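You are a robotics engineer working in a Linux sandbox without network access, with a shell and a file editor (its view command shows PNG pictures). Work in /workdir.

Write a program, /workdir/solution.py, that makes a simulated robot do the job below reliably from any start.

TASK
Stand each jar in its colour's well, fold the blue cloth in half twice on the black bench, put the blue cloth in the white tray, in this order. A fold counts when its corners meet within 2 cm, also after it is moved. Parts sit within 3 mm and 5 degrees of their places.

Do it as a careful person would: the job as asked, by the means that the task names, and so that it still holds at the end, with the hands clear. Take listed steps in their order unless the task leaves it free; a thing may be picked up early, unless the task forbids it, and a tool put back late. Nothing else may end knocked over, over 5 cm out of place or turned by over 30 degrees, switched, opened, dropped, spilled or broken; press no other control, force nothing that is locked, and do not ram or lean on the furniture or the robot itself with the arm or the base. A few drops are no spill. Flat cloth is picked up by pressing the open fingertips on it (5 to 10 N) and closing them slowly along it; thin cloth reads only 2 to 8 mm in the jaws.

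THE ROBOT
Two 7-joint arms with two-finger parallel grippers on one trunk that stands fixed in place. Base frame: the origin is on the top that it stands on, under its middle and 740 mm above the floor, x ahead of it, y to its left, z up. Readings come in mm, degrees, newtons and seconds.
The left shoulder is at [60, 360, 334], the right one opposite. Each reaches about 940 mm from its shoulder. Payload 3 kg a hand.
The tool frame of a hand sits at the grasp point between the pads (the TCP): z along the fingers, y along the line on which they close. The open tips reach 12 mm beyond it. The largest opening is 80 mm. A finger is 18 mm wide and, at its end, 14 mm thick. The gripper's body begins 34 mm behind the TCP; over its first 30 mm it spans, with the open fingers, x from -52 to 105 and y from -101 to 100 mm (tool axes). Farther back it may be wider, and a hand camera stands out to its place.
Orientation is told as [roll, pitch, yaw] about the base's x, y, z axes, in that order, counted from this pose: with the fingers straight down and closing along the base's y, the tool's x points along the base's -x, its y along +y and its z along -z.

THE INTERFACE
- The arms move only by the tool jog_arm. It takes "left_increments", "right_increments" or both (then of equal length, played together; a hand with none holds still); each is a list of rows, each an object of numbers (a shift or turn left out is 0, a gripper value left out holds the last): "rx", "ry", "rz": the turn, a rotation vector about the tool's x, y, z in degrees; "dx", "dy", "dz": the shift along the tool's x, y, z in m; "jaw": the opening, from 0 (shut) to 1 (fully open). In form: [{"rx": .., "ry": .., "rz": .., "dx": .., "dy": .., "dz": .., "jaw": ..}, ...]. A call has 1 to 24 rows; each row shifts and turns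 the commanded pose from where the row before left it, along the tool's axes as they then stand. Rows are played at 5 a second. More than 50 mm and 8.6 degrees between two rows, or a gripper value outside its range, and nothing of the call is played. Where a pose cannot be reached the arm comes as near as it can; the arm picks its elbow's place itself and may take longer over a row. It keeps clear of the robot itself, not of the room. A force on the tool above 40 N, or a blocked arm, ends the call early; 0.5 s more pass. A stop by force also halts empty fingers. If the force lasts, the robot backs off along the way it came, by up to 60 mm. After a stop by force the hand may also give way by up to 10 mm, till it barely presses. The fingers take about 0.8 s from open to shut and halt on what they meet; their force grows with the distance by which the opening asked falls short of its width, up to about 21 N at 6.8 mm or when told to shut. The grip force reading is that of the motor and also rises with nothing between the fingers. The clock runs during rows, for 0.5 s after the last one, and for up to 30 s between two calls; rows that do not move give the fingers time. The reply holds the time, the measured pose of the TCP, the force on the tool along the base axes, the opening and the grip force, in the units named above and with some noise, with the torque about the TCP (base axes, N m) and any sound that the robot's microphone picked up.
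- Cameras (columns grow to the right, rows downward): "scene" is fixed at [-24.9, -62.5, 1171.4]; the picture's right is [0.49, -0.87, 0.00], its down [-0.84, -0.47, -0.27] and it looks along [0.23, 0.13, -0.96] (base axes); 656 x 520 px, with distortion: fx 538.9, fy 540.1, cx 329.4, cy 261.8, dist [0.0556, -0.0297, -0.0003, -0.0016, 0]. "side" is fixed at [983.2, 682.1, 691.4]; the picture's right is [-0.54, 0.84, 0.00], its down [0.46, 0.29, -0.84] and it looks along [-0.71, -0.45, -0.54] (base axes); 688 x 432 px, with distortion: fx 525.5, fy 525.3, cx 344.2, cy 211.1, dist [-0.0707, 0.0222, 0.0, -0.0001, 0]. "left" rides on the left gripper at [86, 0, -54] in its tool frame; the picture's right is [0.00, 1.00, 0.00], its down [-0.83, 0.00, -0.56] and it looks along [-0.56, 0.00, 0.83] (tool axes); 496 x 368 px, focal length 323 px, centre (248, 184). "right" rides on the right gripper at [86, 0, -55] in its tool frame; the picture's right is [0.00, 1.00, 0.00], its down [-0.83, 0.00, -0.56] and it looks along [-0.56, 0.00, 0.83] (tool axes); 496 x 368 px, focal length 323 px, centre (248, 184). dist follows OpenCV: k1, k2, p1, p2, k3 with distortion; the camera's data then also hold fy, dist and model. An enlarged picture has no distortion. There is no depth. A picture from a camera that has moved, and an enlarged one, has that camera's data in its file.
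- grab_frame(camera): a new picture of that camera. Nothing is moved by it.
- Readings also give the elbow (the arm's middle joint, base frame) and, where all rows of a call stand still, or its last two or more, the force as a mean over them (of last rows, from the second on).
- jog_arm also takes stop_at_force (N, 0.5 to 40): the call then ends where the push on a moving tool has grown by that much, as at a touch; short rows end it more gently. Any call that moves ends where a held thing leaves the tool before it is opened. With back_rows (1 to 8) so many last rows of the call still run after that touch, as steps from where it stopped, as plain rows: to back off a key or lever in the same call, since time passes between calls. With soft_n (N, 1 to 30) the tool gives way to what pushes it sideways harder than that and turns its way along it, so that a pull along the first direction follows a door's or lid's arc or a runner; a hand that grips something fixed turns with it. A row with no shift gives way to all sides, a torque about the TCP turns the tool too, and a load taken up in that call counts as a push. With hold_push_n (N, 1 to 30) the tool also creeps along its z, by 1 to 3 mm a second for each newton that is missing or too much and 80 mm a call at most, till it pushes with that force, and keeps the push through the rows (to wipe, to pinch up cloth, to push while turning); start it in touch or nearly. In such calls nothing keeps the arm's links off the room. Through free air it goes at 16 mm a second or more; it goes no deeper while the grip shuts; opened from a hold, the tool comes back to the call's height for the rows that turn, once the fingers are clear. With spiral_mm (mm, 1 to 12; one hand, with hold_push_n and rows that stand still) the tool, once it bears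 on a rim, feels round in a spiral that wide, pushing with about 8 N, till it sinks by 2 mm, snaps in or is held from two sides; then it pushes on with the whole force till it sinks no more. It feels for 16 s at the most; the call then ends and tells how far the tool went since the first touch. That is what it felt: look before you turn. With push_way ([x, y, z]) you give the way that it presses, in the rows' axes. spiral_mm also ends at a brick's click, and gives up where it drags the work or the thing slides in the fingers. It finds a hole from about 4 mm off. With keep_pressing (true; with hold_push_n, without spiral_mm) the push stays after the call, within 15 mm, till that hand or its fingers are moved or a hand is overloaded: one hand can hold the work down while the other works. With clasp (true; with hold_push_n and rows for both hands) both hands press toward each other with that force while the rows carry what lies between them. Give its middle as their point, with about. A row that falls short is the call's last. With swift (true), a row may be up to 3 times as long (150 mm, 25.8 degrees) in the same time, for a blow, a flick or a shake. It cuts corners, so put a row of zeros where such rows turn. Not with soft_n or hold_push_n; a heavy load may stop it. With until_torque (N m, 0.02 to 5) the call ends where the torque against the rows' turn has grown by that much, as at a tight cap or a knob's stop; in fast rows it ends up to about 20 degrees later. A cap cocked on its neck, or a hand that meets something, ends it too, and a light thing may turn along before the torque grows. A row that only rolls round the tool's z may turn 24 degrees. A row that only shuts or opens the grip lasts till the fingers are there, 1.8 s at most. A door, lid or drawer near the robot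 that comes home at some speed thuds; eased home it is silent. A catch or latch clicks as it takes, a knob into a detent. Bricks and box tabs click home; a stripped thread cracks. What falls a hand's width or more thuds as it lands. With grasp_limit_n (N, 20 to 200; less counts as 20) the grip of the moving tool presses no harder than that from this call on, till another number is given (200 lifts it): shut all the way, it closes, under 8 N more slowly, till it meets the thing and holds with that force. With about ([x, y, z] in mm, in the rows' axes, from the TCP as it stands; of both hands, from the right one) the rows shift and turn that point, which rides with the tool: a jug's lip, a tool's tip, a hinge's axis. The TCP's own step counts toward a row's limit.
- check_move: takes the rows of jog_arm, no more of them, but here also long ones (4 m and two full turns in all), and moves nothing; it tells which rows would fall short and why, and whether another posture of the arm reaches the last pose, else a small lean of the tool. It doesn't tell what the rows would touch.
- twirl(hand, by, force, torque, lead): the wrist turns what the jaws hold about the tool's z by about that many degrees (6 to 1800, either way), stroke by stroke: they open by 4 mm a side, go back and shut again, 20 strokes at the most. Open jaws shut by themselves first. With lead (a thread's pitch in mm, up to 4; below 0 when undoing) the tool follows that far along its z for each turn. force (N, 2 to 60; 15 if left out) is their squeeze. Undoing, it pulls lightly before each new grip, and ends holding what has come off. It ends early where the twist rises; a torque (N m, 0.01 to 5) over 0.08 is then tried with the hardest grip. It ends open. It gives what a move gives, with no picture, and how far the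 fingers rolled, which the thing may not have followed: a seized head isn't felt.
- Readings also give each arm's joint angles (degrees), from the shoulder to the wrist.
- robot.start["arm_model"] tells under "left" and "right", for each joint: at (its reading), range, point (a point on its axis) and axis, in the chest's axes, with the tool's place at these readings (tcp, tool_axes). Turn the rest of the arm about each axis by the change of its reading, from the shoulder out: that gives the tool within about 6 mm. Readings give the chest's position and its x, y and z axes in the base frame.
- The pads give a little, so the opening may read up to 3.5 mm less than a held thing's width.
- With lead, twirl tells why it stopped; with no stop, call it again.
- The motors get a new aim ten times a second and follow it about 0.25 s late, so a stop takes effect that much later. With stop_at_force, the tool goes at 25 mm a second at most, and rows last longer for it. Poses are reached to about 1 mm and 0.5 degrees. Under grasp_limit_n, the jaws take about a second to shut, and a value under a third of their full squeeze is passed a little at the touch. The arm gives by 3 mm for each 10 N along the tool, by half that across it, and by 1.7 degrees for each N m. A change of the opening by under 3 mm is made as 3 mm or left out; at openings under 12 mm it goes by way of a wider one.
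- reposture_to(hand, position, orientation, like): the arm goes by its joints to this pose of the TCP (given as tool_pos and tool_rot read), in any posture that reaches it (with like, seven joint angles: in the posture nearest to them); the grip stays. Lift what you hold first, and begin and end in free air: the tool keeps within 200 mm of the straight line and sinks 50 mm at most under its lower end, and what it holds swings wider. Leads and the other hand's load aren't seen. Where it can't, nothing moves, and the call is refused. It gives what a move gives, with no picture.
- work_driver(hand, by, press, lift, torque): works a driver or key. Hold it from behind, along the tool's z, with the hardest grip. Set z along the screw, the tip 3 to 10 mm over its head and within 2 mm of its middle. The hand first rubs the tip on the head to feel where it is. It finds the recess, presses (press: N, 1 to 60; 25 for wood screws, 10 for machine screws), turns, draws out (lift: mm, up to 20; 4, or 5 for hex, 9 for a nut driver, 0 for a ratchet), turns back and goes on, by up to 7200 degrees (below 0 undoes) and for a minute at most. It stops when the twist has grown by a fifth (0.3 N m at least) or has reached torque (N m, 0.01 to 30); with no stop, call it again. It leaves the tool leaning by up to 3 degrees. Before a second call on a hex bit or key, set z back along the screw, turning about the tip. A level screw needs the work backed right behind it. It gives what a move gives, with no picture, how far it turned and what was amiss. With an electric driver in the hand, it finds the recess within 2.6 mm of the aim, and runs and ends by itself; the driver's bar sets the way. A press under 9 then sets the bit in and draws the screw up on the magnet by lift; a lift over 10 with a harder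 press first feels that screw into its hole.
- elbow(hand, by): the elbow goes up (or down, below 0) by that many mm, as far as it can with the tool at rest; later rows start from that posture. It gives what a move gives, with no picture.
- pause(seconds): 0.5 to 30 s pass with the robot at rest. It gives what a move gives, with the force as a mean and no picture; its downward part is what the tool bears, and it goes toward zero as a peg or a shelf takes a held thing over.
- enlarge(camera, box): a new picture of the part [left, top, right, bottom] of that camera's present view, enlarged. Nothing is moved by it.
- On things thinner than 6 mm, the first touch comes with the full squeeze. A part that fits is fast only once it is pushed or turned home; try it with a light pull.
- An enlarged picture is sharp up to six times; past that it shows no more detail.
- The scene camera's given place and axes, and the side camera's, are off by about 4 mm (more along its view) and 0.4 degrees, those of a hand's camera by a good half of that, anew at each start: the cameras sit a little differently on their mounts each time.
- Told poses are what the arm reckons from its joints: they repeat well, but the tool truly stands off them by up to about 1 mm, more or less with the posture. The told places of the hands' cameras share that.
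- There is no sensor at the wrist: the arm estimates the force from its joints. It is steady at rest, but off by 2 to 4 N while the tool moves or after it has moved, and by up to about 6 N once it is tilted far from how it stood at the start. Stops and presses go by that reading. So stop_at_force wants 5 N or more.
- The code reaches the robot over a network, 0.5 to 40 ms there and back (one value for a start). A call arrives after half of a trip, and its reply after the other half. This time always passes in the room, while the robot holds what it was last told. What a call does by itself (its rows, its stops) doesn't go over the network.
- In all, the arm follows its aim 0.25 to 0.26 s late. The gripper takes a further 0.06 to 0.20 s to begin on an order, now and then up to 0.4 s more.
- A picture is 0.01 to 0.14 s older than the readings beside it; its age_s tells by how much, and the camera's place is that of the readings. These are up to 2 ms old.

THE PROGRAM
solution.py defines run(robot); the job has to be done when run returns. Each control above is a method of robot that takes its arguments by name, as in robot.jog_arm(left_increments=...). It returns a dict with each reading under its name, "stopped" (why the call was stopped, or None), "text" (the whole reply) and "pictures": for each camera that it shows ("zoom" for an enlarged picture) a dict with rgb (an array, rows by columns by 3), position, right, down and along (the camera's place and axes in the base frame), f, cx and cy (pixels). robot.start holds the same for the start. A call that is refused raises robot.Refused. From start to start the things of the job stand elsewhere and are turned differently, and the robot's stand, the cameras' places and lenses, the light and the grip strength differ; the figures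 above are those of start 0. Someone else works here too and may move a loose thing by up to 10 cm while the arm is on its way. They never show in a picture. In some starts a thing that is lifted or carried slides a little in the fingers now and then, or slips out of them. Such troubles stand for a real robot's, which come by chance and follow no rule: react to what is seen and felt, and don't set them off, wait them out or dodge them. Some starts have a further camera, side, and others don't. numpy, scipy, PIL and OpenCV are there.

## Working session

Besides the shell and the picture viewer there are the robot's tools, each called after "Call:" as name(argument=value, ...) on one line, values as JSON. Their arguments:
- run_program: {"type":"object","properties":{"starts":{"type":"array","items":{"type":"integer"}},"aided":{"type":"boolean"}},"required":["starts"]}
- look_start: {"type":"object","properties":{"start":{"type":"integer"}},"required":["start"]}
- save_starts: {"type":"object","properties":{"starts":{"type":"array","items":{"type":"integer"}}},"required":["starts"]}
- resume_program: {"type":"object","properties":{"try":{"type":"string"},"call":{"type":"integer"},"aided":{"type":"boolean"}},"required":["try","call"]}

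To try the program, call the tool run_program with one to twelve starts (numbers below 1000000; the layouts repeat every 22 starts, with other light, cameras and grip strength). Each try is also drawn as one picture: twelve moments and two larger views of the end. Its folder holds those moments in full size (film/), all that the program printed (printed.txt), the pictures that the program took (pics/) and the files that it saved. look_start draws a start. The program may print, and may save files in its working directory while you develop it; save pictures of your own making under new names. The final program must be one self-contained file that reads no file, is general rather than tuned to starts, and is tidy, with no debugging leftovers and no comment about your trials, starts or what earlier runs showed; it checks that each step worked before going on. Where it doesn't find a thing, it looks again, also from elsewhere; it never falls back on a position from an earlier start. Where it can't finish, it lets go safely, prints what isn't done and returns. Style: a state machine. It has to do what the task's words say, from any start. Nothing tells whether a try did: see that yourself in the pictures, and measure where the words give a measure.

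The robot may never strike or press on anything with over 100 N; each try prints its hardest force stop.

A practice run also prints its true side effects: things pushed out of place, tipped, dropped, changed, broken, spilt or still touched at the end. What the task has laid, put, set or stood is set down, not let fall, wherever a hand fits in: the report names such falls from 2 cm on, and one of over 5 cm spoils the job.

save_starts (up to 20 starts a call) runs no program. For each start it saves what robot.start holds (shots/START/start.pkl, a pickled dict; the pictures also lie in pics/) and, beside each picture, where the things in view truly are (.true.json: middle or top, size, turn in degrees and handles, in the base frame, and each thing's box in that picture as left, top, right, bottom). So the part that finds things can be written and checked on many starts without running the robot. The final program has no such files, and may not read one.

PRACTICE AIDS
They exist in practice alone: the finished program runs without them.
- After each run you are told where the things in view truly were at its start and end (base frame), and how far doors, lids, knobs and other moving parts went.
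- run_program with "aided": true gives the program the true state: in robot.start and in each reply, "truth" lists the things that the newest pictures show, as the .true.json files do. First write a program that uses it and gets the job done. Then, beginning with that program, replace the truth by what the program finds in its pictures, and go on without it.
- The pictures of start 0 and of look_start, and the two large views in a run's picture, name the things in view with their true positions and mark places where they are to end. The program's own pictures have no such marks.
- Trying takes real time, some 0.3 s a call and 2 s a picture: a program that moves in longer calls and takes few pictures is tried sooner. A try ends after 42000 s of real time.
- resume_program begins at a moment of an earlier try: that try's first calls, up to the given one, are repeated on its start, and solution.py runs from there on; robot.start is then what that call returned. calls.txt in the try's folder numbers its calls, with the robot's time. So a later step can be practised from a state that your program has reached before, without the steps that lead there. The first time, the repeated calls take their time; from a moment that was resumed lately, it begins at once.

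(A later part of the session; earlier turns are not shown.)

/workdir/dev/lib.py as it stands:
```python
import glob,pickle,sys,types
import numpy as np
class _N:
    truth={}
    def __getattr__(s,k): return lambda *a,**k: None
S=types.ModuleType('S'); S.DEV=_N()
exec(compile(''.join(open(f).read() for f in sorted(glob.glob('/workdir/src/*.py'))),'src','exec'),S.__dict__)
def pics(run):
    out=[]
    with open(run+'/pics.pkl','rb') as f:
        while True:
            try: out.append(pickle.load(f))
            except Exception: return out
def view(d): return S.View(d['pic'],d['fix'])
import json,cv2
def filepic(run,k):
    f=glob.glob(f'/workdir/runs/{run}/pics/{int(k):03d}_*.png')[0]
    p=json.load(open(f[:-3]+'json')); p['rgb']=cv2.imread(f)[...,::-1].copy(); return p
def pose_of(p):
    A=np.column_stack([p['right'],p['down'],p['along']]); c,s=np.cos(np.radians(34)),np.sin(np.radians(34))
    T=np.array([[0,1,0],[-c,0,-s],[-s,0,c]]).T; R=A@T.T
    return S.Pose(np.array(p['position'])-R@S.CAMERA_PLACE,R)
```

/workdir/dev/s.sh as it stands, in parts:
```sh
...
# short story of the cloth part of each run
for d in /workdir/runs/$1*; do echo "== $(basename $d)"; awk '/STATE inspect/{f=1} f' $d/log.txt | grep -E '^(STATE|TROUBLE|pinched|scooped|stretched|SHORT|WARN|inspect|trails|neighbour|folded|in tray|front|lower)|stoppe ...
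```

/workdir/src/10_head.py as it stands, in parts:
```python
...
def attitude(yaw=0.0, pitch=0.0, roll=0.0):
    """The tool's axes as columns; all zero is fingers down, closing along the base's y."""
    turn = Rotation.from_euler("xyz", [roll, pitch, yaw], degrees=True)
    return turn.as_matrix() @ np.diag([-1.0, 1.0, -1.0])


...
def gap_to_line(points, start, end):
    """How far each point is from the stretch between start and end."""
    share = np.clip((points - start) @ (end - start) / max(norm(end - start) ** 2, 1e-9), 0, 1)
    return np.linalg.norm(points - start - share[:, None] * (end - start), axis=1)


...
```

View /workdir/view/m.png

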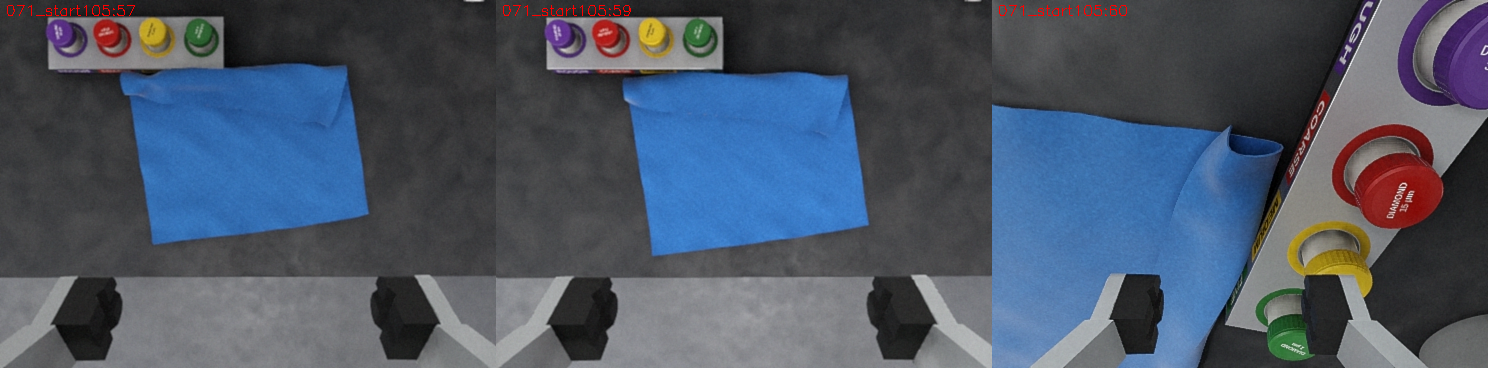

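```bash
cd /workdir && for r in 101 106 108 109 110 112; do f=runs/071_start$r/log.txt; echo "== $r"; awk '/^STATE/{s=$2} /passed its limit/&&/^  t/{print s, prev; print s, $0} /^SHORT/{print s, prev; print s,$0} {prev=$0}' $f | sed 's/ (the readings.*//; s/the force on the tool passed its limit//' | cut -c1-250; done; grep -h "hangs" runs/071_*/log.txt | awk '{print $3}' | sort -n | uniq -c | tail -12 | tr '\n' ';'; grep -h "WARN posture" runs/071_*/log.txt | awk '{print $3,$4}' | sort -k2 -n | head -8 | tr '\n' ';'; grep -c "look_at_well\|bring_jar_nearer" runs/071_*/log.txt | tr '\n' ' '
```

```text
== 101
pick_up   t115.5 (8s) L [291,107,14][0,0,-126] F[-2,-3,8] o45.7 q[44,19,-1,162,-22,-1,-62] R [520,-480,361][0,0,90] F[-1,0,1] o59.9 q[24,-17,-36,129,-11,65,-96] 
pick_up   t120.5 (47s) L [291,108,14][0,0,-126] F[-2,0,2] o4.0 q[43,19,-1,162,-22,-1,-62] R [520,-480,361][0,0,90] F[-1,0,0] o59.9 q[24,-17,-36,129,-11,65,-96] stopped in row 12 (left hand):  at 40 N
== 106
turn_strip   t382.7 (71s) L [298,128,15][0,0,-29] F[1,0,7] o69.7 q[46,18,-1,164,0,-2,15] R [493,19,15][0,0,151] F[-1,-3,3] o70.0 q[4,45,35,116,-47,34,-79] 
turn_strip   t385.9 (46s) L [274,109,15][0,0,-6] F[-3,3,12] o69.7 q[52,18,1,164,14,-2,34] R [496,88,15][0,0,174] F[0,0,1] o70.0 q[8,53,39,104,-49,41,-99] stopped in row 14 (left hand):  at 40 N
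== 108
pick_up   t113.2 (5s) L [275,179,15][0,0,-109] F[2,-2,2] o45.6 q[49,18,-16,171,-28,-10,-47] R [520,-480,360][0,0,90] F[-1,0,1] o59.8 q[-13,-14,-1,130,0,64,-104] 
pick_up   t113.9 (6s) L [275,179,14][1,0,-109] F[2,2,3] o41.1 q[50,18,-16,171,-27,-10,-47] R [520,-480,360][0,0,90] F[0,-1,1] o59.8 q[-13,-14,-1,130,0,64,-104] stopped in row 1 (left hand):  at 40 N
pick_up   t114.6 (5s) L [275,179,14][0,0,-108] F[2,-1,9] o40.8 q[48,18,-15,171,-28,-9,-47] R [520,-480,360][0,0,90] F[0,-1,1] o59.8 q[-13,-14,-1,130,0,64,-104] 
pick_up   t115.4 (7s) L [275,178,14][1,0,-109] F[2,1,1] o36.0 q[49,18,-16,171,-28,-10,-47] R [520,-480,360][0,0,90] F[0,-1,0] o59.8 q[-13,-14,-1,130,0,64,-104] stopped in row 1 (left hand):  at 40 N
pick_up   t116.1 (6s) L [275,179,14][0,0,-109] F[2,-1,5] o36.0 q[48,18,-15,171,-28,-10,-47] R [520,-480,360][0,0,90] F[0,-1,0] o59.8 q[-13,-14,-1,130,0,64,-104] 
pick_up   t118.5 (21s) L [274,178,14][0,0,-109] F[1,-1,2] o15.6 q[47,17,-14,171,-28,-9,-47] R [520,-480,360][0,0,90] F[0,0,1] o59.8 q[-13,-14,-1,130,0,64,-104] stopped in row 5 (left hand):  at 40 N
pick_up   t119.2 (6s) L [274,179,15][0,0,-109] F[1,0,0] o15.6 q[47,17,-14,171,-28,-9,-47] R [520,-480,360][0,0,90] F[0,-1,0] o59.8 q[-13,-14,-1,130,0,64,-104] 
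pick_up   t120.6 (14s) L [275,180,14][0,0,-109] F[2,-1,4] o4.4 q[46,18,-14,171,-29,-9,-47] R [520,-480,360][0,0,90] F[0,0,1] o59.8 q[-13,-14,-1,130,0,64,-104] stopped in row 4 (left hand):  at 40 N
== 109
pick_up   t112.2 (6s) L [333,152,14][0,0,-130] F[-4,4,21] o45.9 q[30,19,0,161,-28,0,-72] R [520,-479,361][0,0,90] F[-1,-1,-2] o59.9 q[-13,-14,-1,129,0,65,-104] 
pick_up   t114.3 (20s) L [332,152,14][0,0,-130] F[-2,2,5] o38.1 q[31,19,0,161,-28,0,-72] R [520,-479,361][0,0,90] F[0,0,0] o59.9 q[-13,-14,-2,129,0,65,-104] stopped in row 2 (left hand):  at 40 N
pick_up   t115.0 (6s) L [332,152,14][0,0,-130] F[-3,1,9] o38.1 q[31,19,-1,161,-28,0,-72] R [520,-479,361][0,0,90] F[0,0,0] o59.9 q[-13,-14,-2,129,0,65,-104] 
pick_up   t115.8 (8s) L [332,152,14][0,0,-130] F[-2,2,5] o31.4 q[31,19,-1,161,-28,0,-72] R [520,-479,361][0,0,90] F[0,1,-2] o59.9 q[-13,-14,-2,129,0,65,-104] stopped in row 1 (left hand):  at 40 N
pick_up   t117.1 (10s) L [333,151,14][0,0,-130] F[-5,3,22] o34.2 q[32,19,-1,161,-28,0,-72] R [520,-479,361][0,0,90] F[0,1,-1] o59.9 q[-13,-14,-1,129,0,65,-104] 
pick_up   t118.8 (14s) L [333,151,14][0,0,-130] F[0,0,5] o16.8 q[31,19,0,161,-28,0,-72] R [520,-479,361][0,0,90] F[-2,-2,-2] o59.9 q[-13,-14,-1,129,0,65,-104] stopped in row 4 (left hand):  at 40 N
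pick_up   t119.6 (6s) L [333,151,14][0,0,-130] F[1,0,15] o16.8 q[32,19,-1,161,-28,-1,-71] R [520,-479,361][0,0,90] F[-2,-1,-2] o59.9 q[-13,-14,-2,129,0,65,-104] 
pick_up   t121.0 (15s) L [333,152,15][0,0,-130] F[0,0,3] o3.4 q[32,19,-1,161,-28,-1,-72] R [519,-479,361][0,0,90] F[-1,-2,-2] o59.9 q[-13,-14,-2,129,0,65,-104] stopped in row 4 (left hand):  at 40 N
== 110
take_neighbour   t280.8 (8s) L [493,-56,28][0,0,-158] F[-1,1,2] o46.0 q[-115,-40,160,113,25,31,-131] R [292,-135,48][0,0,90] F[1,-1,-1] o2.5 q[49,9,-2,168,11,4,-54]  left hand out of reach, approached as far as the arm can=row 2 (row 2: the arm would
take_neighbour SHORT 5 ['clock: 280.8', 'left hand out of reach, approached as far as the arm can: row 2 (row 2: the arm would meet the other arm; short by 4.0 mm and 0.0 degrees)', "left joints allow a turn about the tool's z of: [80.0, 0.0]"]
take_neighbour   t290.6 (8s) L [488,-52,25][0,0,-158] F[-1,0,3] o55.6 q[-118,-39,164,115,21,29,-128] R [292,-135,48][0,0,90] F[1,-1,-1] o2.5 q[49,9,-2,168,11,4,-54]  left hand out of reach, approached as far as the arm can=row 3 (row 3: the arm would
take_neighbour SHORT 5 ['clock: 290.6', 'left hand out of reach, approached as far as the arm can: row 3 (row 3: the arm would meet the other arm; short by 5.0 mm and 0.0 degrees)', "left joints allow a turn about the tool's z of: [80.0, 0.0]"]
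take_neighbour   t305.8 (7s) L [487,-65,105][0,0,85] F[-1,1,0] o49.6 q[-114,-30,159,115,17,38,119] R [292,-135,48][0,0,90] F[1,-1,-1] o2.5 q[49,9,-2,168,11,4,-54]  left hand out of reach, approached as far as the arm can=row 1 (row 1: the arm would m
take_neighbour SHORT 4 ['clock: 305.8', 'left hand out of reach, approached as far as the arm can: row 1 (row 1: the arm would meet the other arm; short by 18.0 mm and 7.0 degrees)', "left joints allow a turn about the tool's z of: [330.0, 0.0]"]
== 112
pick_up   t110.2 (6s) L [298,121,15][0,0,-109] F[1,-1,3] o45.6 q[34,19,2,160,-41,1,-33] R [519,-480,361][0,0,90] F[-1,-2,1] o60.1 q[16,-16,-29,130,-8,64,-98] 
pick_up   t112.6 (22s) L [298,121,16][0,0,-109] F[1,0,1] o29.4 q[34,19,1,161,-41,1,-32] R [519,-480,361][0,0,90] F[-2,-1,-2] o60.1 q[16,-16,-29,130,-8,64,-98] stopped in row 4 (left hand):  at 40 N
pick_up   t112.6 (22s) L [298,121,16][0,0,-109] F[1,0,1] o29.4 q[34,19,1,161,-41,1,-32] R [519,-480,361][0,0,90] F[-2,-1,-2] o60.1 q[16,-16,-29,130,-8,64,-98] stopped in row 4 (left hand):  at 40 N
pick_up   t113.2 (6s) L [298,121,16][0,0,-109] F[-1,1,1] o29.4 q[34,19,1,161,-41,1,-32] R [519,-480,361][0,0,90] F[-2,0,-2] o60.1 q[16,-16,-29,130,-8,64,-98] stopped in row 1 (left hand):  at 40 N
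      1 161;      1 163;      1 170;      1 172;      1 177;      1 178;      1 179;      1 184;      1 187;      1 188;      1 202;      1 252;right -136;right -135;right -135;left -134;right -132;right -131;right -129;right -129;runs/071_start101/log.txt:0 runs/071_start103/log.txt:0 runs/071_start105/log.txt:0 runs/071_start106/log.txt:1 runs/071_start107/log.txt:0 runs/071_start108/log.txt:0 runs/071_start109/log.txt:0 runs/071_start110/log.txt:0 runs/071_start111/log.txt:0 runs/071_start112/log.txt:0 runs/071_start114/log.txt:0 runs/071_start115/log.txt:0 
```

```bash
cd /workdir && python3 - <<'EOF'
import glob,re,numpy as np,collections,pickle
m=pickle.load(open('shots/0/start.pkl','rb'))['arm_model']; print(m['left']['range'])
pat=re.compile(r'([LR]) \[([-\d,]+)\]\[([-\d,]+)\] F\[([-\d,]+)\] o([-\d.]+) q\[([-\d,]+)\]')
B=collections.defaultdict(lambda:[0,0])
for f in glob.glob('runs/0[4-7]*/log.txt'):
    for l in open(f):
        if not l.startswith('  t'): continue
        for h,p,r,F,o,q in pat.findall(l):
            p=[int(x) for x in p.split(',')]; q=[int(x) for x in q.split(',')]; r=[int(x) for x in r.split(',')]
            if p[2]<19 and abs(r[0])<3 and abs(r[1])<3 and p[0]<525:
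                k=(h,int(np.floor(q[5]/5)*5)); B[k][0]+=1
                if '(%s hand): the force on the tool passed'%{'L':'left','R':'right'}[h] in l: B[k][1]+=1
for k in sorted(B): print(k,B[k],end='  ')
EOF
grep -n -B12 -A14 "look_at_well\|bring_jar_nearer" runs/071_start106/log.txt | grep -v "  t\|  pic" | cut -c1-140
```

```text
[[-164.0, 164.0], [-99.0, 99.0], [-164.0, 164.0], [6.0, 174.0], [-164.0, 164.0], [-33.0, 179.0], [-209.0, 119.0]]
('L', -10) [25, 4]  ('L', -5) [171, 9]  ('L', 0) [100, 7]  ('L', 5) [78, 1]  ('L', 10) [269, 1]  ('L', 15) [282, 0]  ('L', 20) [150, 0]  ('L', 25) [84, 0]  ('L', 30) [52, 0]  ('L', 35) [9, 0]  ('L', 40) [7, 0]  ('R', 0) [10, 0]  ('R', 5) [38, 0]  ('R', 10) [157, 0]  ('R', 15) [186, 0]  ('R', 20) [178, 0]  ('R', 25) [77, 0]  ('R', 30) [85, 0]  ('R', 35) [61, 0]  ('R', 40) [41, 0]  ('R', 45) [17, 0]  ('R', 50) [3, 0]  ('R', 55) [3, 0]  57-STATE choose_jar
58-STATE approach_jar
62-STATE grasp_jar
67-grasp green [165.4 128.8] [166.1 126.8]
69:STATE bring_jar_nearer
75-STATE approach_jar
79-STATE grasp_jar
```

```bash
cd /workdir && python3 - <<'EOF'
import sys; sys.path.insert(0,'/workdir/dev')
from lib import *
import re
face=np.array([(x,y,-34) for x in np.linspace(-52,105,27) for y in np.linspace(-101,101,35)])
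G=[];Z=[]
for f in glob.glob('/workdir/runs/0[4-7]*/log.txt'):
    t=open(f).read(); m=re.search(r"check \{.*",t)
    if not m: continue
    W=np.array([[float(x) for x in w.split(',')] for w in re.findall(r'array\(\[([^\]]*)\]',m.group(0))[:4]]); W=W[np.argsort(W[:,1])]
    for h,p,yaw in re.findall(r'pinched (\w+) \[([^\]]*)\] (-?\d+)',t):
        p=np.array([float(x) for x in p.split()]); R=S.attitude(float(yaw)); Z.append(p[2])
        G.append((round(S.gap_to_line((p+face@R.T)[:,:2],W[0],W[-1]).min()),f.split('/')[3],h,p.round().tolist(),yaw))
G.sort(); print(len(G)); [print(g) for g in G[:8]]; print(np.sort(Z)[-10:])
EOF
f=runs/071_start110/log.txt; n=$(grep -n "t280.8" $f | head -1| cut -d: -f1); sed -n "$((n-22)),$((n))p" $f | sed 's/ F\[[^]]*\]//g' | cut -c1-190
```

```text
419
(0, '071_start105', 'left', [302.0, -174.0, 12.0], '-87')
(0, '071_start105', 'right', [267.0, -121.0, 34.0], '99')
(0, '071_start105', 'right', [271.0, -115.0, 34.0], '99')
(1, '052_start71', 'left', [303.0, 15.0, 12.0], '-95')
(2, '071_start105', 'right', [264.0, -113.0, 11.0], '0')
(9, '063_start94', 'right', [305.0, 23.0, 12.0], '91')
(10, '071_start108', 'right', [349.0, -1.0, 12.0], '55')
(13, '063_start76', 'left', [304.0, -41.0, 12.0], '-133')
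[16.4 16.4 16.4 16.9 17.1 17.3 23.1 26.8 34.  34.3]
pinched left [418.9 -38.   12.3] -35 11.8 11.5
STATE lay_in
  t257.9 (32s) L [454,124,317][0,0,-90] o3.8 q[-81,32,118,135,-31,65,-35] R [455,-108,317][0,0,90] o2.5 q[40,-12,-7,135,-2,58,-56] 
  t259.6 (13s) L [453,123,316][0,0,-90] o3.8 q[-126,15,158,137,-6,58,-54] R [455,-108,317][0,0,90] o2.5 q[40,-12,-7,135,-2,58,-56]  left hand out of reach, approached as far as the arm can=r
  t261.9 (19s) L [453,156,316][0,0,-90] o3.8 q[-116,21,145,139,-14,59,-52] R [455,-141,317][0,0,90] o2.5 q[38,-16,-9,138,-3,58,-59] stopped in row 9 (left hand): the force on the tool change
stretched 231.40390454067727 297.0043097330407
  t263.3 (12s) L [454,156,316][0,0,-90] o3.1 q[-112,22,142,139,-15,59,-51] R [455,-141,317][0,0,90] o2.5 q[38,-16,-9,138,-3,58,-59] 
  t264.2 (7s) L [454,156,316][0,0,-90] o2.9 q[-112,22,142,139,-15,59,-51] R [455,-141,317][0,0,90] o2.5 q[38,-16,-9,138,-3,58,-59] 
tightened left 2.9 30.7
  t265.0 (6s) L [454,152,317][0,0,-90] o2.9 q[-112,21,142,139,-15,59,-50] R [454,-136,317][0,0,90] o2.5 q[38,-15,-8,137,-3,58,-58] 
  pic 40 side
  t269.8 (56s) L [291,153,48][0,0,-90] o2.9 q[-83,-13,140,165,59,10,-91] R [292,-135,48][0,0,90] o2.5 q[49,9,-2,168,11,4,-54] 
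  t270.9 (12s) L [291,154,48][0,0,-90] o44.3 q[-83,-13,140,165,59,10,-91] R [292,-135,48][0,0,90] o2.5 q[49,9,-2,168,11,4,-54] 
  t273.1 (21s) L [292,152,138][-1,1,-90] o44.3 q[-7,-26,60,168,43,34,-77] R [291,-135,48][0,0,90] o2.5 q[49,9,-2,168,11,4,-54] 
STATE take_neighbour
  t275.6 (23s) L [420,59,326][0,18,-90] o80.0 q[-36,-25,74,125,10,74,-59] R [292,-135,48][0,0,90] o2.5 q[49,9,-2,168,11,4,-54] 
  pic 41 left
inspect 236.94943376995494 False 5 True 65
neighbour [517.5 -70.9] 234.74550313446835
  t278.6 (27s) L [495,-54,104][0,0,-158] o46.0 q[-100,-35,143,114,32,41,-136] R [292,-135,48][0,0,90] o2.5 q[49,9,-2,168,11,4,-54] 
  pic 42 left
  t279.8 (11s) L [493,-56,33][0,0,-158] o46.0 q[-115,-40,160,113,25,32,-131] R [292,-135,48][0,0,90] o2.5 q[49,9,-2,168,11,4,-54] 
  t280.8 (8s) L [493,-56,28][0,0,-158] o46.0 q[-115,-40,160,113,25,31,-131] R [292,-135,48][0,0,90] o2.5 q[49,9,-2,168,11,4,-54]  left hand out of reach, approached as far as the arm can=row
```

```bash
cd /workdir && ls && wc -l src/* && cat src/60_steps.py
```

```text
dev
pics
runs
shots
solution.py
src
start0
view
  127 src/10_head.py
  408 src/20_view.py
  199 src/30_arms.py
  392 src/40_jars.py
  218 src/50_cloth.py
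  398 src/60_steps.py
   36 src/90_run.py
 1778 total
# ---------------------------------------------------------------- the cloth's states

FOLD_LANE = (30.0, 105.0)                   # the y of the cloth's middle in each fold
FOLD_LEAD = (2.0, 2.5)                      # how far the top layer slips back as it is let go
LEAST_READING = {1: 0.8, 2: 2.35, 4: 4.0}   # of the opening, with so many layers in the jaws


class ClothSteps:
    """The states that spread the cloth, fold it twice and lay it in the tray.

    Whatever trails farthest from the fingers is a corner. Held by a corner and an edge and drawn
    in over the bench's edge, the cloth shows that corner's neighbour; the hands then go round it
    from corner to corner till a whole edge lies flat at the front. For the folds the cloth is
    scooped up where it overhangs the bench, which takes all its layers and leaves no ridge."""

    def __init__(self, arms):
        self.arms, self.hands = arms, ClothHands(arms)
        self.middle = WORK_MIDDLE.copy()
        self.edge = self.tray = self.shape = None
        self.folds = self.swaps = self.lays = self.tries = self.searches = self.setbacks = 0
        self.keeper = "left"                              # the hand that keeps hold of a corner
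        self.overhangs, self.lanes = {}, {}

    def search_cloth(self, distance):
        """A view of the cloth: from over where it should be, or else from elsewhere."""
        for place in (self.middle, (400, 150), (400, -150), (400, 450)):
            view = self.hands.look_down(np.clip(place, (390, -150), (440, 450)), distance)
            if find_cloth(view) is not None:
                return view
            distance = 520
        raise Trouble("the cloth is nowhere in view")

    def view_cloth(self, distance):
        """Looks down on the whole cloth, and on the bench's edge before it."""
        for _ in range(3):
            view = self.search_cloth(distance)
            self.shape = shape_in(view)
            self.middle = self.shape.middle
            edge = find_bench_edge(view)
            DEV.log("view", edge, round(self.shape.area / 973), self.shape.box_corners().tolist() and self.shape.box_corners().round().astype(int).tolist())  # DEV
            self.edge = self.edge or edge
            if self.edge and view.shows(view.project(np.insert(self.shape.points, 2, 0, axis=1)), 3).all():
                return
            distance = 520
        if not self.edge:
            raise Trouble("the bench's edge is not in view")

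    # spreading

    def has_front_edge(self, shape):
        """Whether a whole edge of the cloth lies flat and square at its front."""
        right, left = shape.box()[:2]
        corners = shape.box_corners()[:2]
        side = corners[1] - corners[0]
        square = all(80 < shape.corner_at(index).angle < 109 for index in (right, left))
        bow = gap_to_line(shape.side(right, left), *corners).max()
        placed = np.all(np.abs(corners - [self.edge - 60, 20]) < (95, 250))
        DEV.log("inspect", norm(side), square, round(bow), placed, round(shape.area / 973))  # DEV
        return (square and bow < 28 and placed and abs(norm(side) - CLOTH_SIDE - 3) < 14
                and shape.area > 0.62 * CLOTH_SIDE ** 2)

    def inspect(self):
        """Sees how the cloth lies, at first and after any trouble."""
        self.view_cloth(470)
        self.tries += 1
        if self.folds == 1 and self.tries < 4 and self.is_folded(1):
            return self.turn_strip
        self.folds = 0
        return self.take_front_edge if self.tries < 3 and self.has_front_edge(self.shape) else self.pick_up

    def pick_up(self):
        """Takes the cloth by the end that is easiest to reach. Where it lies against the tray it
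        may be caught on the wall, and is lifted straight up from there."""
        def effort(end):
            cramped = min(wrist_room("left", at(end.xy + 30 * end.inward, TIP, attitude())), 0)
            return norm(end.xy - (LANE_X, 0)) - 9 * cramped

        hands, end = self.hands, min(self.shape.ends(), key=effort)
        self.keeper = "left" if end.xy[1] > -60 else "right"
        hands.step_aside(OTHER[self.keeper])
        hands.pinch(self.keeper, pinch_at_corner, self.shape, end.xy)
        gaps = outside_tray(self.tray, self.shape.points)
        if gaps.min() < 8 and self.keeper == "left":
            x, y = self.shape.points[gaps.argmin()]
            hands.carry({"left": hands.lifted("left", 170)},
                        *[{"left": hold("left", (max(x, 380), y + 25), z)} for z in (330, 490)], step=25.0)
        return self.draw_out

    def draw_out(self):
        """Hangs the cloth from one hand and lays it down towards that hand's side, far enough
        to pull it straight."""
        hands, hand, way = self.hands, self.keeper, SIDE[self.keeper]
        self.folds = self.lays = self.tries = 0
        hands.step_aside(OTHER[hand])
        hands.carry({hand: hands.lifted(hand, 170)}, {hand: hold(hand, (LANE_X, -235 * way), 430)})
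        self.arms.untwist(hand)
        hands.carry(*[{hand: hold(hand, (LANE_X, y * way), z)} for y, z in ((-235, 350), (20, 200), (275, 45))])
        return self.take_tail

    def change_hands(self, shape, corner):
        """Lets go of the cloth and takes it by that corner with the other hand."""
        self.hands.let_go(self.keeper)
        self.hands.step_aside(self.keeper)
        self.keeper = OTHER[self.keeper]
        self.hands.pinch(self.keeper, pinch_at_corner, shape, corner)
        return self.draw_out

    def take_tail(self):
        """The trailing end is a corner. If the cloth trails short or is thick in the jaws it does
        not hang by a corner yet, and the free hand takes over; else it takes an edge beside it."""
        hands, keeper, free = self.hands, self.keeper, OTHER[self.keeper]
        shape = hands.look_from_side(free, (LANE_X, 30 * SIDE[free]), 340)
        tail = shape.farthest(towards(90 * SIDE[free]))
        held, tip = self.arms.aim[keeper].p[:2], shape.points[tail]
        DEV.log("trails", norm(tip - held))  # DEV
        if norm(tip - held) < 300 or (self.arms.opening(keeper) > 3.6 and self.swaps < 2):
            self.swaps += 1
            return self.change_hands(shape, tip)
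        self.swaps = 0
        spots = np.array([shape.stretch(tail, way * 110)[-1] for way in (1, -1)])
        hands.pinch(free, pinch_at_edge, shape, spots[gap_to_line(spots, held, tip).argmax()])
        return self.lay_in

    def lay_in(self):
        """Stretches the cloth between the hands, lowers it before the bench and draws it in
        over the edge, which smooths it and leaves its farthest corner trailing. A corner that
        was pinched for its other edge is twisted outward, lest its side fold under."""
        arms, hands = self.arms, self.hands
        self.lays += 1
        left, right = (arms.aim[hand].p[:2] for hand in HANDS)
        span, line = hands.span() - 5, heading(left - right)
        middle = np.array([self.edge - 75, 8.0])

        def station(xy, z, span, line=90.0):
            poses = pair(xy, z, span, line)
            if self.lays > 2:
                p, R = poses[self.keeper]
                poses[self.keeper] = Pose(p, turned(R, -135 * SIDE[self.keeper]))
            return poses

        hands.carry({hand: hands.lifted(hand, 150) for hand in HANDS},
                    station((middle + (left + right) / 2) / 2, 230, span, (line + 90) / 2),
                    station(middle, HANG_Z, span))
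        arms.raise_elbows()
        arms.play(through(station(middle, HANG_Z, 400)), step=5.0, stop_at_force=5)
        DEV.log("stretched", span, hands.span())  # DEV
        span = max(hands.span() - 9, HANDS_APART)
        hands.carry(station(middle, HANG_Z, span))
        DEV.snap(arms)  # DEV
        inward = ((-40, 110), (-150, 42), (-238, 36)) if self.lays == 1 else ((-114, 125), (-225, 130), (-256, 40))
        hands.carry(*[station(np.array([self.edge + x, middle[1]]), z, span)
                      for x, z in ((45, HANG_Z), (45, 130), *inward)], step=30.0)
        if self.lays > 1:
            self.keeper = OTHER[self.keeper]
        hands.let_go(OTHER[self.keeper])
        return self.take_neighbour

    def take_neighbour(self):
        """The corner that trails on the keeper's side is a neighbour of the one that is held."""
        hands, keeper, free = self.hands, self.keeper, OTHER[self.keeper]
        shape = hands.look_from_side(free, (self.edge - 110, 8.0), 420)
        if self.has_front_edge(shape):
            hands.let_go(keeper)
            self.middle = shape.middle
            return self.inspect
        held = self.arms.aim[keeper].p[:2]
        tip = shape.points[shape.farthest(towards((15 if self.lays == 1 else 40) * SIDE[keeper]))]
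        DEV.log("neighbour", tip, norm(tip - held))  # DEV
        if self.lays > 4 or norm(tip - held) > CLOTH_SIDE + 10 or tip[0] < held[0] + 50:
            return self.draw_out
        if norm(tip - held) < HANDS_APART + 8:
            return self.change_hands(shape, tip)
        hands.pinch(free, pinch_at_corner, shape, tip, heading(SIDE[keeper] * (held - tip)))
        return self.lay_in

    # folding

    def front_points(self):
        """Where on the cloth's front edge each hand is to scoop it up."""
        right, left = self.shape.box_corners()[:2]
        front = self.shape.side(*self.shape.box()[:2])
        lanes = {"left": left[1] - INSET}
        if self.folds < 2:
            lanes["right"] = right[1] + INSET
        return {hand: np.array([np.median(front[np.argsort(np.abs(front[:, 1] - y))[:9], 0]), y])
                for hand, y in lanes.items()}

    def take_front_edge(self):
        """Slides the cloth's front edge out over the bench's and scoops it up. An edge that is
        askew, or that droops and hides its length, is first drawn back and looked at again."""
        hands, layers = self.hands, 2 ** self.folds
        points = self.front_points()
        DEV.log("front", points)  # DEV
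        self.tries += 1
        if self.tries > 6:
            return self.pick_up
        middle = np.mean(list(points.values()), 0)
        line = heading(points["left"] - points["right"]) if layers == 1 else 90.0
        overhang = OVERHANG + (3 if layers == 4 else 0)
        drooping = max(xy[0] for xy in points.values()) > self.edge + (4 if layers == 1 else overhang + 6)
        unsure = drooping or abs(line - 90) > 8
        shift = min(self.edge - 30 - middle[0], -35 * drooping) if unsure else self.edge + overhang - middle[0]
        if layers == 1:
            span = norm(points["left"] - points["right"])
            points = {hand: middle + [shift, SIDE[hand] * span / 2] for hand in HANDS}

            def way(share, z):
                now = line + share * (90 - line)
                return pair(middle + [share * shift, 0] + 60 * towards(now + 90), z, span - 20, now)
        else:
            points = {hand: xy + [shift, 0] for hand, xy in points.items()}

            def way(share, z):
                return {"left": hold("left", (middle[0] - 65 + share * shift, self.shape.middle[1]), z)}

        if unsure or abs(shift) > 3:
            hands.slide(way, layers, 30, legs=3)
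        if unsure:
            return self.look_again
        self.overhangs = {hand: xy[0] - self.edge for hand, xy in points.items()}
        self.lanes = hands.scoop({hand: xy[1] for hand, xy in points.items()}, self.edge)
        if min(map(self.arms.opening, self.lanes)) < LEAST_READING[layers]:
            hands.let_go(*self.lanes, away=(40.0, 0.0))
            return self.look_again
        return self.fold if self.folds < 2 else self.lay_in_tray

    def look_again(self):
        self.view_cloth(430)
        return self.take_front_edge

    def lift_front_edge(self, z, lean=0.0):
        self.hands.carry(*[{hand: hold(hand, (self.edge - back, y), height, 90, leaning, TOE)
                            for hand, y in self.lanes.items()}
                           for back, height, leaning in ((20, 110, 35), (40, z, lean))])

    def fold(self):
        """Lowers the hanging cloth before the bench and draws it in over the edge till its lower
        half lies flat, then carries the held corners forward onto that half's corners. That half
        may slide along, so its corners are looked for again after each stage."""
        arms, hands = self.arms, self.hands
        thickness = CLOTH_THICKNESS * 2 ** self.folds
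        reach = (self.lanes["left"] - self.lanes["right"]) / 2 + 1
        if self.folds == 0:
            reach = np.clip(CLOTH_SIDE / 2 - INSET, reach, reach + 4)
        ends = {hand: np.array([self.edge - 55, FOLD_LANE[self.folds] + SIDE[hand] * reach]) for hand in HANDS}

        def station(back, z, lean=0.0):
            return {hand: hold(hand, ends[hand] - [back[hand] if isinstance(back, dict) else back, 0],
                               z, 90, lean, TOE) for hand in HANDS}

        def find_ends():
            corners = {hand: find_lower_corner(arms.look(hand), ends[hand] + [0, SIDE[hand] * INSET],
                                               np.array([1, SIDE[hand]]), thickness) for hand in HANDS}
            DEV.log("lower", corners)  # DEV
            if any(corner is None for corner in corners.values()):
                raise Trouble("the lower half's corners are not in view")
            if abs(norm(corners["left"] - corners["right"]) - 2 * (reach + INSET)) > 22:
                raise Trouble("the lower half does not lie flat")
            middle = np.mean(list(corners.values()), 0)[1]
            return {hand: np.array([corners[hand][0], middle + SIDE[hand] * reach]) for hand in HANDS}

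        self.lift_front_edge(HANG_Z + 10)
        arms.raise_elbows()
        hands.carry(station(-102, HANG_Z + 10), step=15.0)
        arms.wait(1.0)
        hands.carry(station(-102, 135), station(190, 135), step=25.0)
        hands.carry(station(135, 130), station(90, 110, 10), step=25.0)
        ends = find_ends()
        hands.carry(station(50, 68, 30), step=15.0)
        ends = find_ends()
        short = {hand: out - FOLD_LEAD[self.folds] for hand, out in self.overhangs.items()}
        hands.carry(station(short, 19 + thickness, 45), step=10.0)
        DEV.log("aimed", ends, short); arms.look("left")  # DEV
        hands.draw_off(np.array([36.0, 0.0, 3.0]), *HANDS)
        self.middle = (ends["left"] + ends["right"]) / 2 - [78, 0]
        return self.check_fold

    def is_folded(self, folds):
        """Whether the outline last seen is the rectangle that so many good folds leave: corners
        that miss each other make it wider or longer."""
        wanted = np.array([CLOTH_SIDE / 2, CLOTH_SIDE / folds])
        extra = np.sort(self.shape.sides) - wanted
        DEV.log("folded?", extra, round(100 * self.shape.area / self.shape.sides.prod()))  # DEV
        return np.all((extra > -8) & (extra < 12 + wanted / 24)) and self.shape.area > 0.87 * self.shape.sides.prod()

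    def check_fold(self):
        self.view_cloth(400)
        if not self.is_folded(self.folds + 1):
            return self.pick_up
        self.folds += 1
        self.tries = 0
        return self.turn_strip if self.folds == 1 else self.look_for_tray

    def turn_strip(self):
        """Turns the strip by a quarter under light fingers, so that an end faces the front."""
        start = self.shape.middle
        line = (heading(line_through(self.shape.points)[1]) - 45) % 180 + 45
        self.middle = np.array([self.edge - 162, FOLD_LANE[1]])

        def way(share, z):
            now = line + share * (180 - line)
            return pair(start + share * (self.middle - start) - 16 * towards(now), z, HANDS_APART + 24, now)

        self.hands.slide(way, 2, 70, legs=9)
        self.view_cloth(430)
        return self.take_front_edge if self.is_folded(1) else self.pick_up

    # into the tray

    def look_for_tray(self):
        places = ((340, 520), (300, 620), (400, 420), (420, 640))
        place = np.array(places[self.searches % len(places)], float)
        self.searches += 1
        self.tray = find_tray(self.hands.look_down(place, 480), place)
        if self.tray is None:
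            return self.look_for_tray
        self.searches = 0
        return self.look_again if self.folds == 2 else self.inspect

    def way_into_tray(self):
        """The heading that the packet is to have in the tray, and where the fingers come to
        the tray and end in it. The way runs along a diagonal and keeps off the arm's foot."""
        ways = []
        for axis in self.tray.turn + np.arange(0, 180, 90):
            end = self.tray.middle + 56 * towards(axis) + 60 * towards(axis + 90)
            lead = end - 330 * towards(axis + 43)
            crowding = max(240 - gap_to_line(np.array([[60, 360]]), lead, end)[0], 0)
            ways.append((crowding + 0.5 * abs(axis - 88), axis, np.minimum(lead, (self.edge - 35, math.inf)), end))
        return min(ways, key=lambda way: way[0])[1:]

    def lay_in_tray(self):
        """Draws the packet by its open corner along the bench and over a corner of the tray:
        trailing like this it stays flat, whereas it would curl up if it hung."""
        hands = self.hands
        axis, lead, end = self.way_into_tray()
        start = np.array([self.edge, self.lanes["left"]])

        def station(xy, z, turn=axis, lean=28.0):
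            return {"left": clear_of_tray(self.tray, eased("left", hold("left", xy, z, turn + 90, lean)))}

        def before_end(by, z):
            return station(end + by * unit(lead - end), z)

        hands.carry({"left": hold("left", start + [3, 4], 24, 93, 45)}, station(start + [-25, 45], 36, 22, 30), step=12.0)
        hands.carry(station((start + lead) / 2, 58, 50), station(lead, 62, (axis + 60) / 2), before_end(235, 64), step=15.0)
        DEV.snap(self.arms)  # DEV
        hands.carry(before_end(110, 58), before_end(30, 36), station(end, 26), step=12.0)
        hands.draw_off(np.append(20 * towards(axis), 22), "left")
        return self.check_tray

    def check_tray(self):
        view = self.hands.look_down(np.maximum(self.tray.middle, (320, 0)), 430)
        self.shape = shape_in(view, TRAY_FLOOR + 6)
        self.middle = self.shape.middle
        self.tray = find_tray(view, self.tray.middle) or self.tray
        inside = outside_tray(self.tray, self.shape.points).max()
        DEV.log("in tray", inside)  # DEV
        return self.withdraw if self.is_folded(2) and inside < 0 else self.pick_up

    def withdraw(self):
        for hand in HANDS:
            self.hands.step_aside(hand)
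        return None

    def put_down(self):
        """Lowers what is held onto the bench and lets go of it."""
        for hand in list(self.hands.holding):
            self.middle = np.array([LANE_X - 30, 120 * SIDE[hand]])
            way = [self.hands.lifted(hand, 170), hold(hand, self.middle, HANG_Z + 100), hold(hand, self.middle, 40)]
            self.arms.play({hand: way}, step=25.0, ease=True)
            self.hands.let_go(hand)

    def give_up(self):
        self.recover()
        self.put_down()
        self.withdraw()

    def recover(self):
        """Cloth that is still held is drawn out afresh from one hand; else it is looked for.
        Every third time it is put down first, lest the same hold fail again and again."""
        arms, hands = self.arms, self.hands
        self.setbacks += 1
        held = [hand for hand in (self.keeper, OTHER[self.keeper])
                if hand in hands.holding and hands.has_cloth(hand)]
        hands.holding = set(held[:1])
        free = [hand for hand in HANDS if hand not in hands.holding]
        arms.grip(44, *free)
        arms.play({hand: [hands.lifted(hand, 140)] for hand in free})
        arms.raise_elbows()
        if held and self.setbacks % 3 == 0:
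            hands.step_aside(OTHER[held[0]])
            self.put_down()
        if not hands.holding:
            return self.inspect if self.tray else self.look_for_tray
        self.keeper = held[0]
        return self.draw_out
```

```bash
cd /workdir && cat src/50_cloth.py
```

```text
# ---------------------------------------------------------------- handling the cloth

HOVER_Z, HANG_Z = 105.0, 305.0
LANE_X = 400.0                 # of the line along which the cloth is drawn out
OVERHANG, INSET = 22.0, 15.0   # of an edge that is to be scooped, and of the fingers from its ends
SCOOP_LEAN, TOE = 55.0, 12.0
HANDS_APART = 200.0            # the least distance between the hands
ASIDE = {hand: at((520, 480 * SIDE[hand]), 360, attitude(-90 * SIDE[hand])) for hand in HANDS}

Manner = namedtuple("Manner", "opening inset z crosswise")
MANNERS = (Manner(46.0, 17.0, 12.3, False), Manner(56.0, 22.0, 11.5, False),
           Manner(50.0, 18.0, 11.3, True), Manner(64.0, 24.0, 10.8, True))
Pinch = namedtuple("Pinch", "xy closing anchor")  # closing is a heading; anchor is on the outline


def hold(hand, xy, z, line=90.0, lean=0.0, toe=0.0, low=0.0):
    """The pose with the fingertips at that place, closing across a line that heads from the
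    right hand to the left. The fingers lean to point to that line's left and toe in along it.
    With `low`, half the opening, the place is that of the lower fingertip."""
    toed = Rotation.from_euler("x", -SIDE[hand] * toe, degrees=True).as_matrix() @ attitude(-90 * SIDE[hand])
    R = turned(turned(toed, 0, lean), line - 90)
    return shifted(at(xy, z, R), low * np.sign(R[2, 1]) * R[:, 1] - TIP * R[:, 2])


def pair(middle, z, span, line=90.0, lean=0.0, toe=0.0):
    return {hand: hold(hand, middle + SIDE[hand] * span / 2 * towards(line), z, line, lean, toe)
            for hand in HANDS}


def through(*stations):
    """Each hand's way through stations that are given as {hand: pose}."""
    return {hand: [station[hand] for station in stations] for hand in stations[0]}


def pinch_at_corner(shape, near, closing, manner):
    """A pinch along the weave at the corner near that place; on the bias the cloth would only
    shear. A sharp point is several layers, and is taken across."""
    corner = min(shape.corners(150), key=lambda c: norm(c.xy - near), default=None)
    if corner is None or norm(corner.xy - near) > 45:
        return pinch_at_edge(shape, near, closing, manner)
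    choices = [shape.inset(corner.index, way, manner.opening / 2 + 3, manner.inset) for way in (1, -1)]
    xy, along = max(choices, key=lambda choice: abs(choice[1] @ towards(closing)))
    if norm(xy - corner.xy) > manner.opening + 6:
        return Pinch(corner.xy + 30 * corner.inward, heading(corner.inward) + 90, corner.xy)
    return Pinch(xy, heading(along), corner.xy)


def pinch_at_edge(shape, near, _closing, manner):
    """A pinch that gathers the edge near that place into a ridge."""
    index = shape.nearest(near)
    middle, along = line_through(shape.stretch(index - 12, 48))
    if norm(middle - near) > 45:
        raise Trouble("the cloth's edge is not where it was seen")
    return Pinch(middle + (manner.opening / 2 + 3) * left_of(along), heading(along) + 90, middle)


def clear_of_tray(tray, pose):
    """The pose, raised till the gripper's body clears the tray's rim and the bench."""
    face = [(x, y, -34) for x in np.linspace(-52, 105, 27) for y in np.linspace(-101, 101, 35)]
    points = pose.p + face @ pose.R.T
    least = np.where(np.abs(outside_tray(tray, points[:, :2])) < 10, TRAY_RIM + 3, 5)
    return shifted(pose, max((least - points[:, 2]).max(), 0.0) * UP)


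def shape_in(view, z=CLOTH_THICKNESS):
    outline = find_cloth(view, z)
    if outline is None:
        raise Trouble("the cloth is not in view")
    return Shape(outline)


class ClothHands:
    """What the hands do with the cloth: pinch, slide, scoop, carry and let go of it."""

    def __init__(self, arms):
        self.arms = arms
        self.holding = set()

    def lifted(self, hand, z=HOVER_Z):
        now = self.arms.aim[hand]
        return eased(hand, at(now.p, max(now.p[2], z), now.R))

    def come_free(self, hand):
        """Cloth can cling to an opened finger. The hand rises well inside the bench's edge, so
        that such cloth drops back on the bench, and is shaken while any is seen hanging from it."""
        arms, way = self.arms, SIDE[hand]
        above = hold(hand, (LANE_X, way * max(way * arms.aim[hand].p[1], 200)), HANG_Z + 35)
        arms.go(hand, self.lifted(hand), above, opening=FULL_OPENING, ease=True)
        for _ in range(3):
            if not cloth_hangs(arms.look(hand), arms.pose(hand)):
                return
            arms.shake(hand)

    def step_aside(self, hand):
        if self.arms.aim[hand].p[2] < 150 and not self.holding:
            self.come_free(hand)
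        if norm(self.arms.aim[hand].p - ASIDE[hand].p) > 20:
            self.arms.go(hand, self.lifted(hand), ASIDE[hand], ease=True)
            self.arms.untwist(hand)

    def look_down(self, xy, distance):
        """The left camera's view straight down on that place, with the right hand out of it."""
        self.step_aside("right")
        self.arms.go("left", self.lifted("left"), looking_at([*xy, 0.0], distance, 0), opening=FULL_OPENING, ease=True)
        self.arms.untwist("left")
        return self.arms.look("left")

    def look_from_side(self, hand, xy, distance):
        """The cloth's shape about that place, seen from above and from this hand's own side."""
        pose = looking_at([*xy, 0.0], distance, -90 * SIDE[hand], 18)
        self.arms.go(hand, self.lifted(hand), pose, opening=FULL_OPENING, ease=True)
        return shape_in(self.arms.look(hand))

    def keep_apart(self, hand, xy):
        if norm(xy - self.arms.aim[OTHER[hand]].p[:2]) < HANDS_APART - 12:
            raise Trouble("the hands would come too close")

    def pinch(self, hand, plan, shape, near, line=90.0):
        """Pinches where plan() says, looking again from close above, till the cloth stays in
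        the fingers. The hand is turned as near as may be to holding it across that line."""
        arms = self.arms
        for manner in MANNERS:
            pinch = plan(shape, near, line + (0 if manner.crosswise else 90), manner)
            R = closing_along(pinch.closing, line - 90 - 90 * SIDE[hand])
            self.keep_apart(hand, pinch.xy)
            arms.go(hand, self.lifted(hand), at(pinch.xy, HOVER_Z, R), opening=manner.opening, ease=True)
            pinch = plan(shape_in(arms.look(hand)), pinch.anchor, pinch.closing, manner)
            self.keep_apart(hand, pinch.xy)
            if self.gather(hand, at(pinch.xy, manner.z, closing_along(pinch.closing, yaw_of(hand, R)))):
                self.holding.add(hand)
                return
            arms.go(hand, self.lifted(hand), opening=manner.opening)
            shape, near = shape_in(arms.look(hand)), pinch.anchor
        raise Trouble("the cloth does not come up in the fingers")

    def gather(self, hand, pose):
        """Presses the open fingertips on the cloth, closes them slowly along it and lifts a
        little; tells whether the cloth is in them."""
        arms = self.arms
        arms.go(hand, at(pose.p, 34, pose.R))
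        if arms.feel(hand, pose, 14):
            pose = at(pose.p, max(pose.p[2], arms.pose(hand).p[2] - 1.5), pose.R)
        for _ in range(4):
            arms.play({hand: [pose]}, step=4.0)
            if not arms.close_slowly(hand) or arms.opening(hand) < 12:
                break
        pressed = arms.opening(hand)  # DEV
        arms.play({hand: [shifted(pose, 26 * UP)]}, opening=0, step=13.0)
        DEV.log("pinched", hand, pose.p, round(yaw_of(hand, pose.R)), pressed, arms.opening(hand))  # DEV
        return self.has_cloth(hand)

    def has_cloth(self, hand):
        return 0.8 < self.arms.opening(hand) < 25 and self.arms.squeeze(hand) > 1

    def carry(self, *stations, step=35.0):
        """Takes the hands through these stations, each {hand: pose}, and checks their hold."""
        for hand in self.holding:
            if self.arms.squeeze(hand) < 15:
                self.arms.tighten(hand)
        self.arms.move(through(*stations), step=step, ease=True)
        if not all(map(self.has_cloth, self.holding)):
            raise Trouble("the cloth has slipped out")

    def span(self):
        return norm((self.arms.aim["left"].p - self.arms.aim["right"].p)[:2])

    def let_go(self, *hands, away=(0.0, 0.0)):
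        self.arms.grip(44, *hands)
        self.holding -= set(hands)
        self.arms.move({hand: [eased(hand, shifted(self.arms.aim[hand], [*away, rise])) for rise in (30, 90)]
                        for hand in hands})

    def draw_off(self, shift, *hands):
        """Opens leaning fingers a little and draws them from under the edge they held."""
        self.arms.grip(16, *hands)
        self.holding.clear()
        for by, step in ((shift, 9.0), (80 * UP, 30.0)):
            self.arms.move({hand: [shifted(self.arms.aim[hand], by)] for hand in hands}, step=step, ease=True)

    def slide(self, way, layers, opening, legs=1):
        """Presses lightly on the cloth and slides it. way(share, z) is the hands' station at
        that share of the way, with the fingertips at that height."""
        arms, z = self.arms, 1.25 * layers - 0.4
        arms.move(through({hand: self.lifted(hand) for hand in way(0, z)}, way(0, 95), way(0, z + 14)),
                  opening=opening)
        arms.move(through(way(0, z)), step=5.0)
        arms.move(through(*[way((leg + 1) / legs, z) for leg in range(legs)]), step=7.0)
        DEV.log("slid", [arms.push(hand) for hand in HANDS])  # DEV
        arms.move(through(way(1, 45)))

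    def scoop(self, lanes, edge):
        """Takes cloth that overhangs the bench's edge by its faces, each hand at about its y:
        the lower finger comes in beneath it and rises just clear of the bench. Returns the
        lanes as they were set by sight of the cloth's sides."""
        arms, lanes = self.arms, dict(lanes)

        def way(*stops):
            return {hand: [hold(hand, (edge + out, y), z, 90, SCOOP_LEAN,
                                np.clip(17 - 0.08 * SIDE[hand] * y, 8, 22), low) for out, z, low in stops]
                    for hand, y in lanes.items()}

        arms.move({hand: [self.lifted(hand), *poses] for hand, poses in way((31, 110, 0)).items()}, opening=56)
        for hand in lanes:
            side = find_side(arms.look(hand), np.array([edge, lanes[hand] + SIDE[hand] * INSET]), SIDE[hand])
            DEV.log("side", hand, lanes[hand] + SIDE[hand] * INSET, side)  # DEV
            if side is not None:
                lanes[hand] = side - SIDE[hand] * INSET
        arms.move(way((51, -32, 28)))
        arms.move(way((7, -32, 28)), step=15.0)
        arms.move(way((8, -2, 28)), step=10.0)
        arms.grip(28, *lanes)
        arms.move(way((7, 2, 14)), step=12.0)
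        arms.grip(0, *lanes)
        self.holding = set(lanes)
        DEV.log("scooped", [arms.opening(hand) for hand in lanes])  # DEV
        return lanes
```

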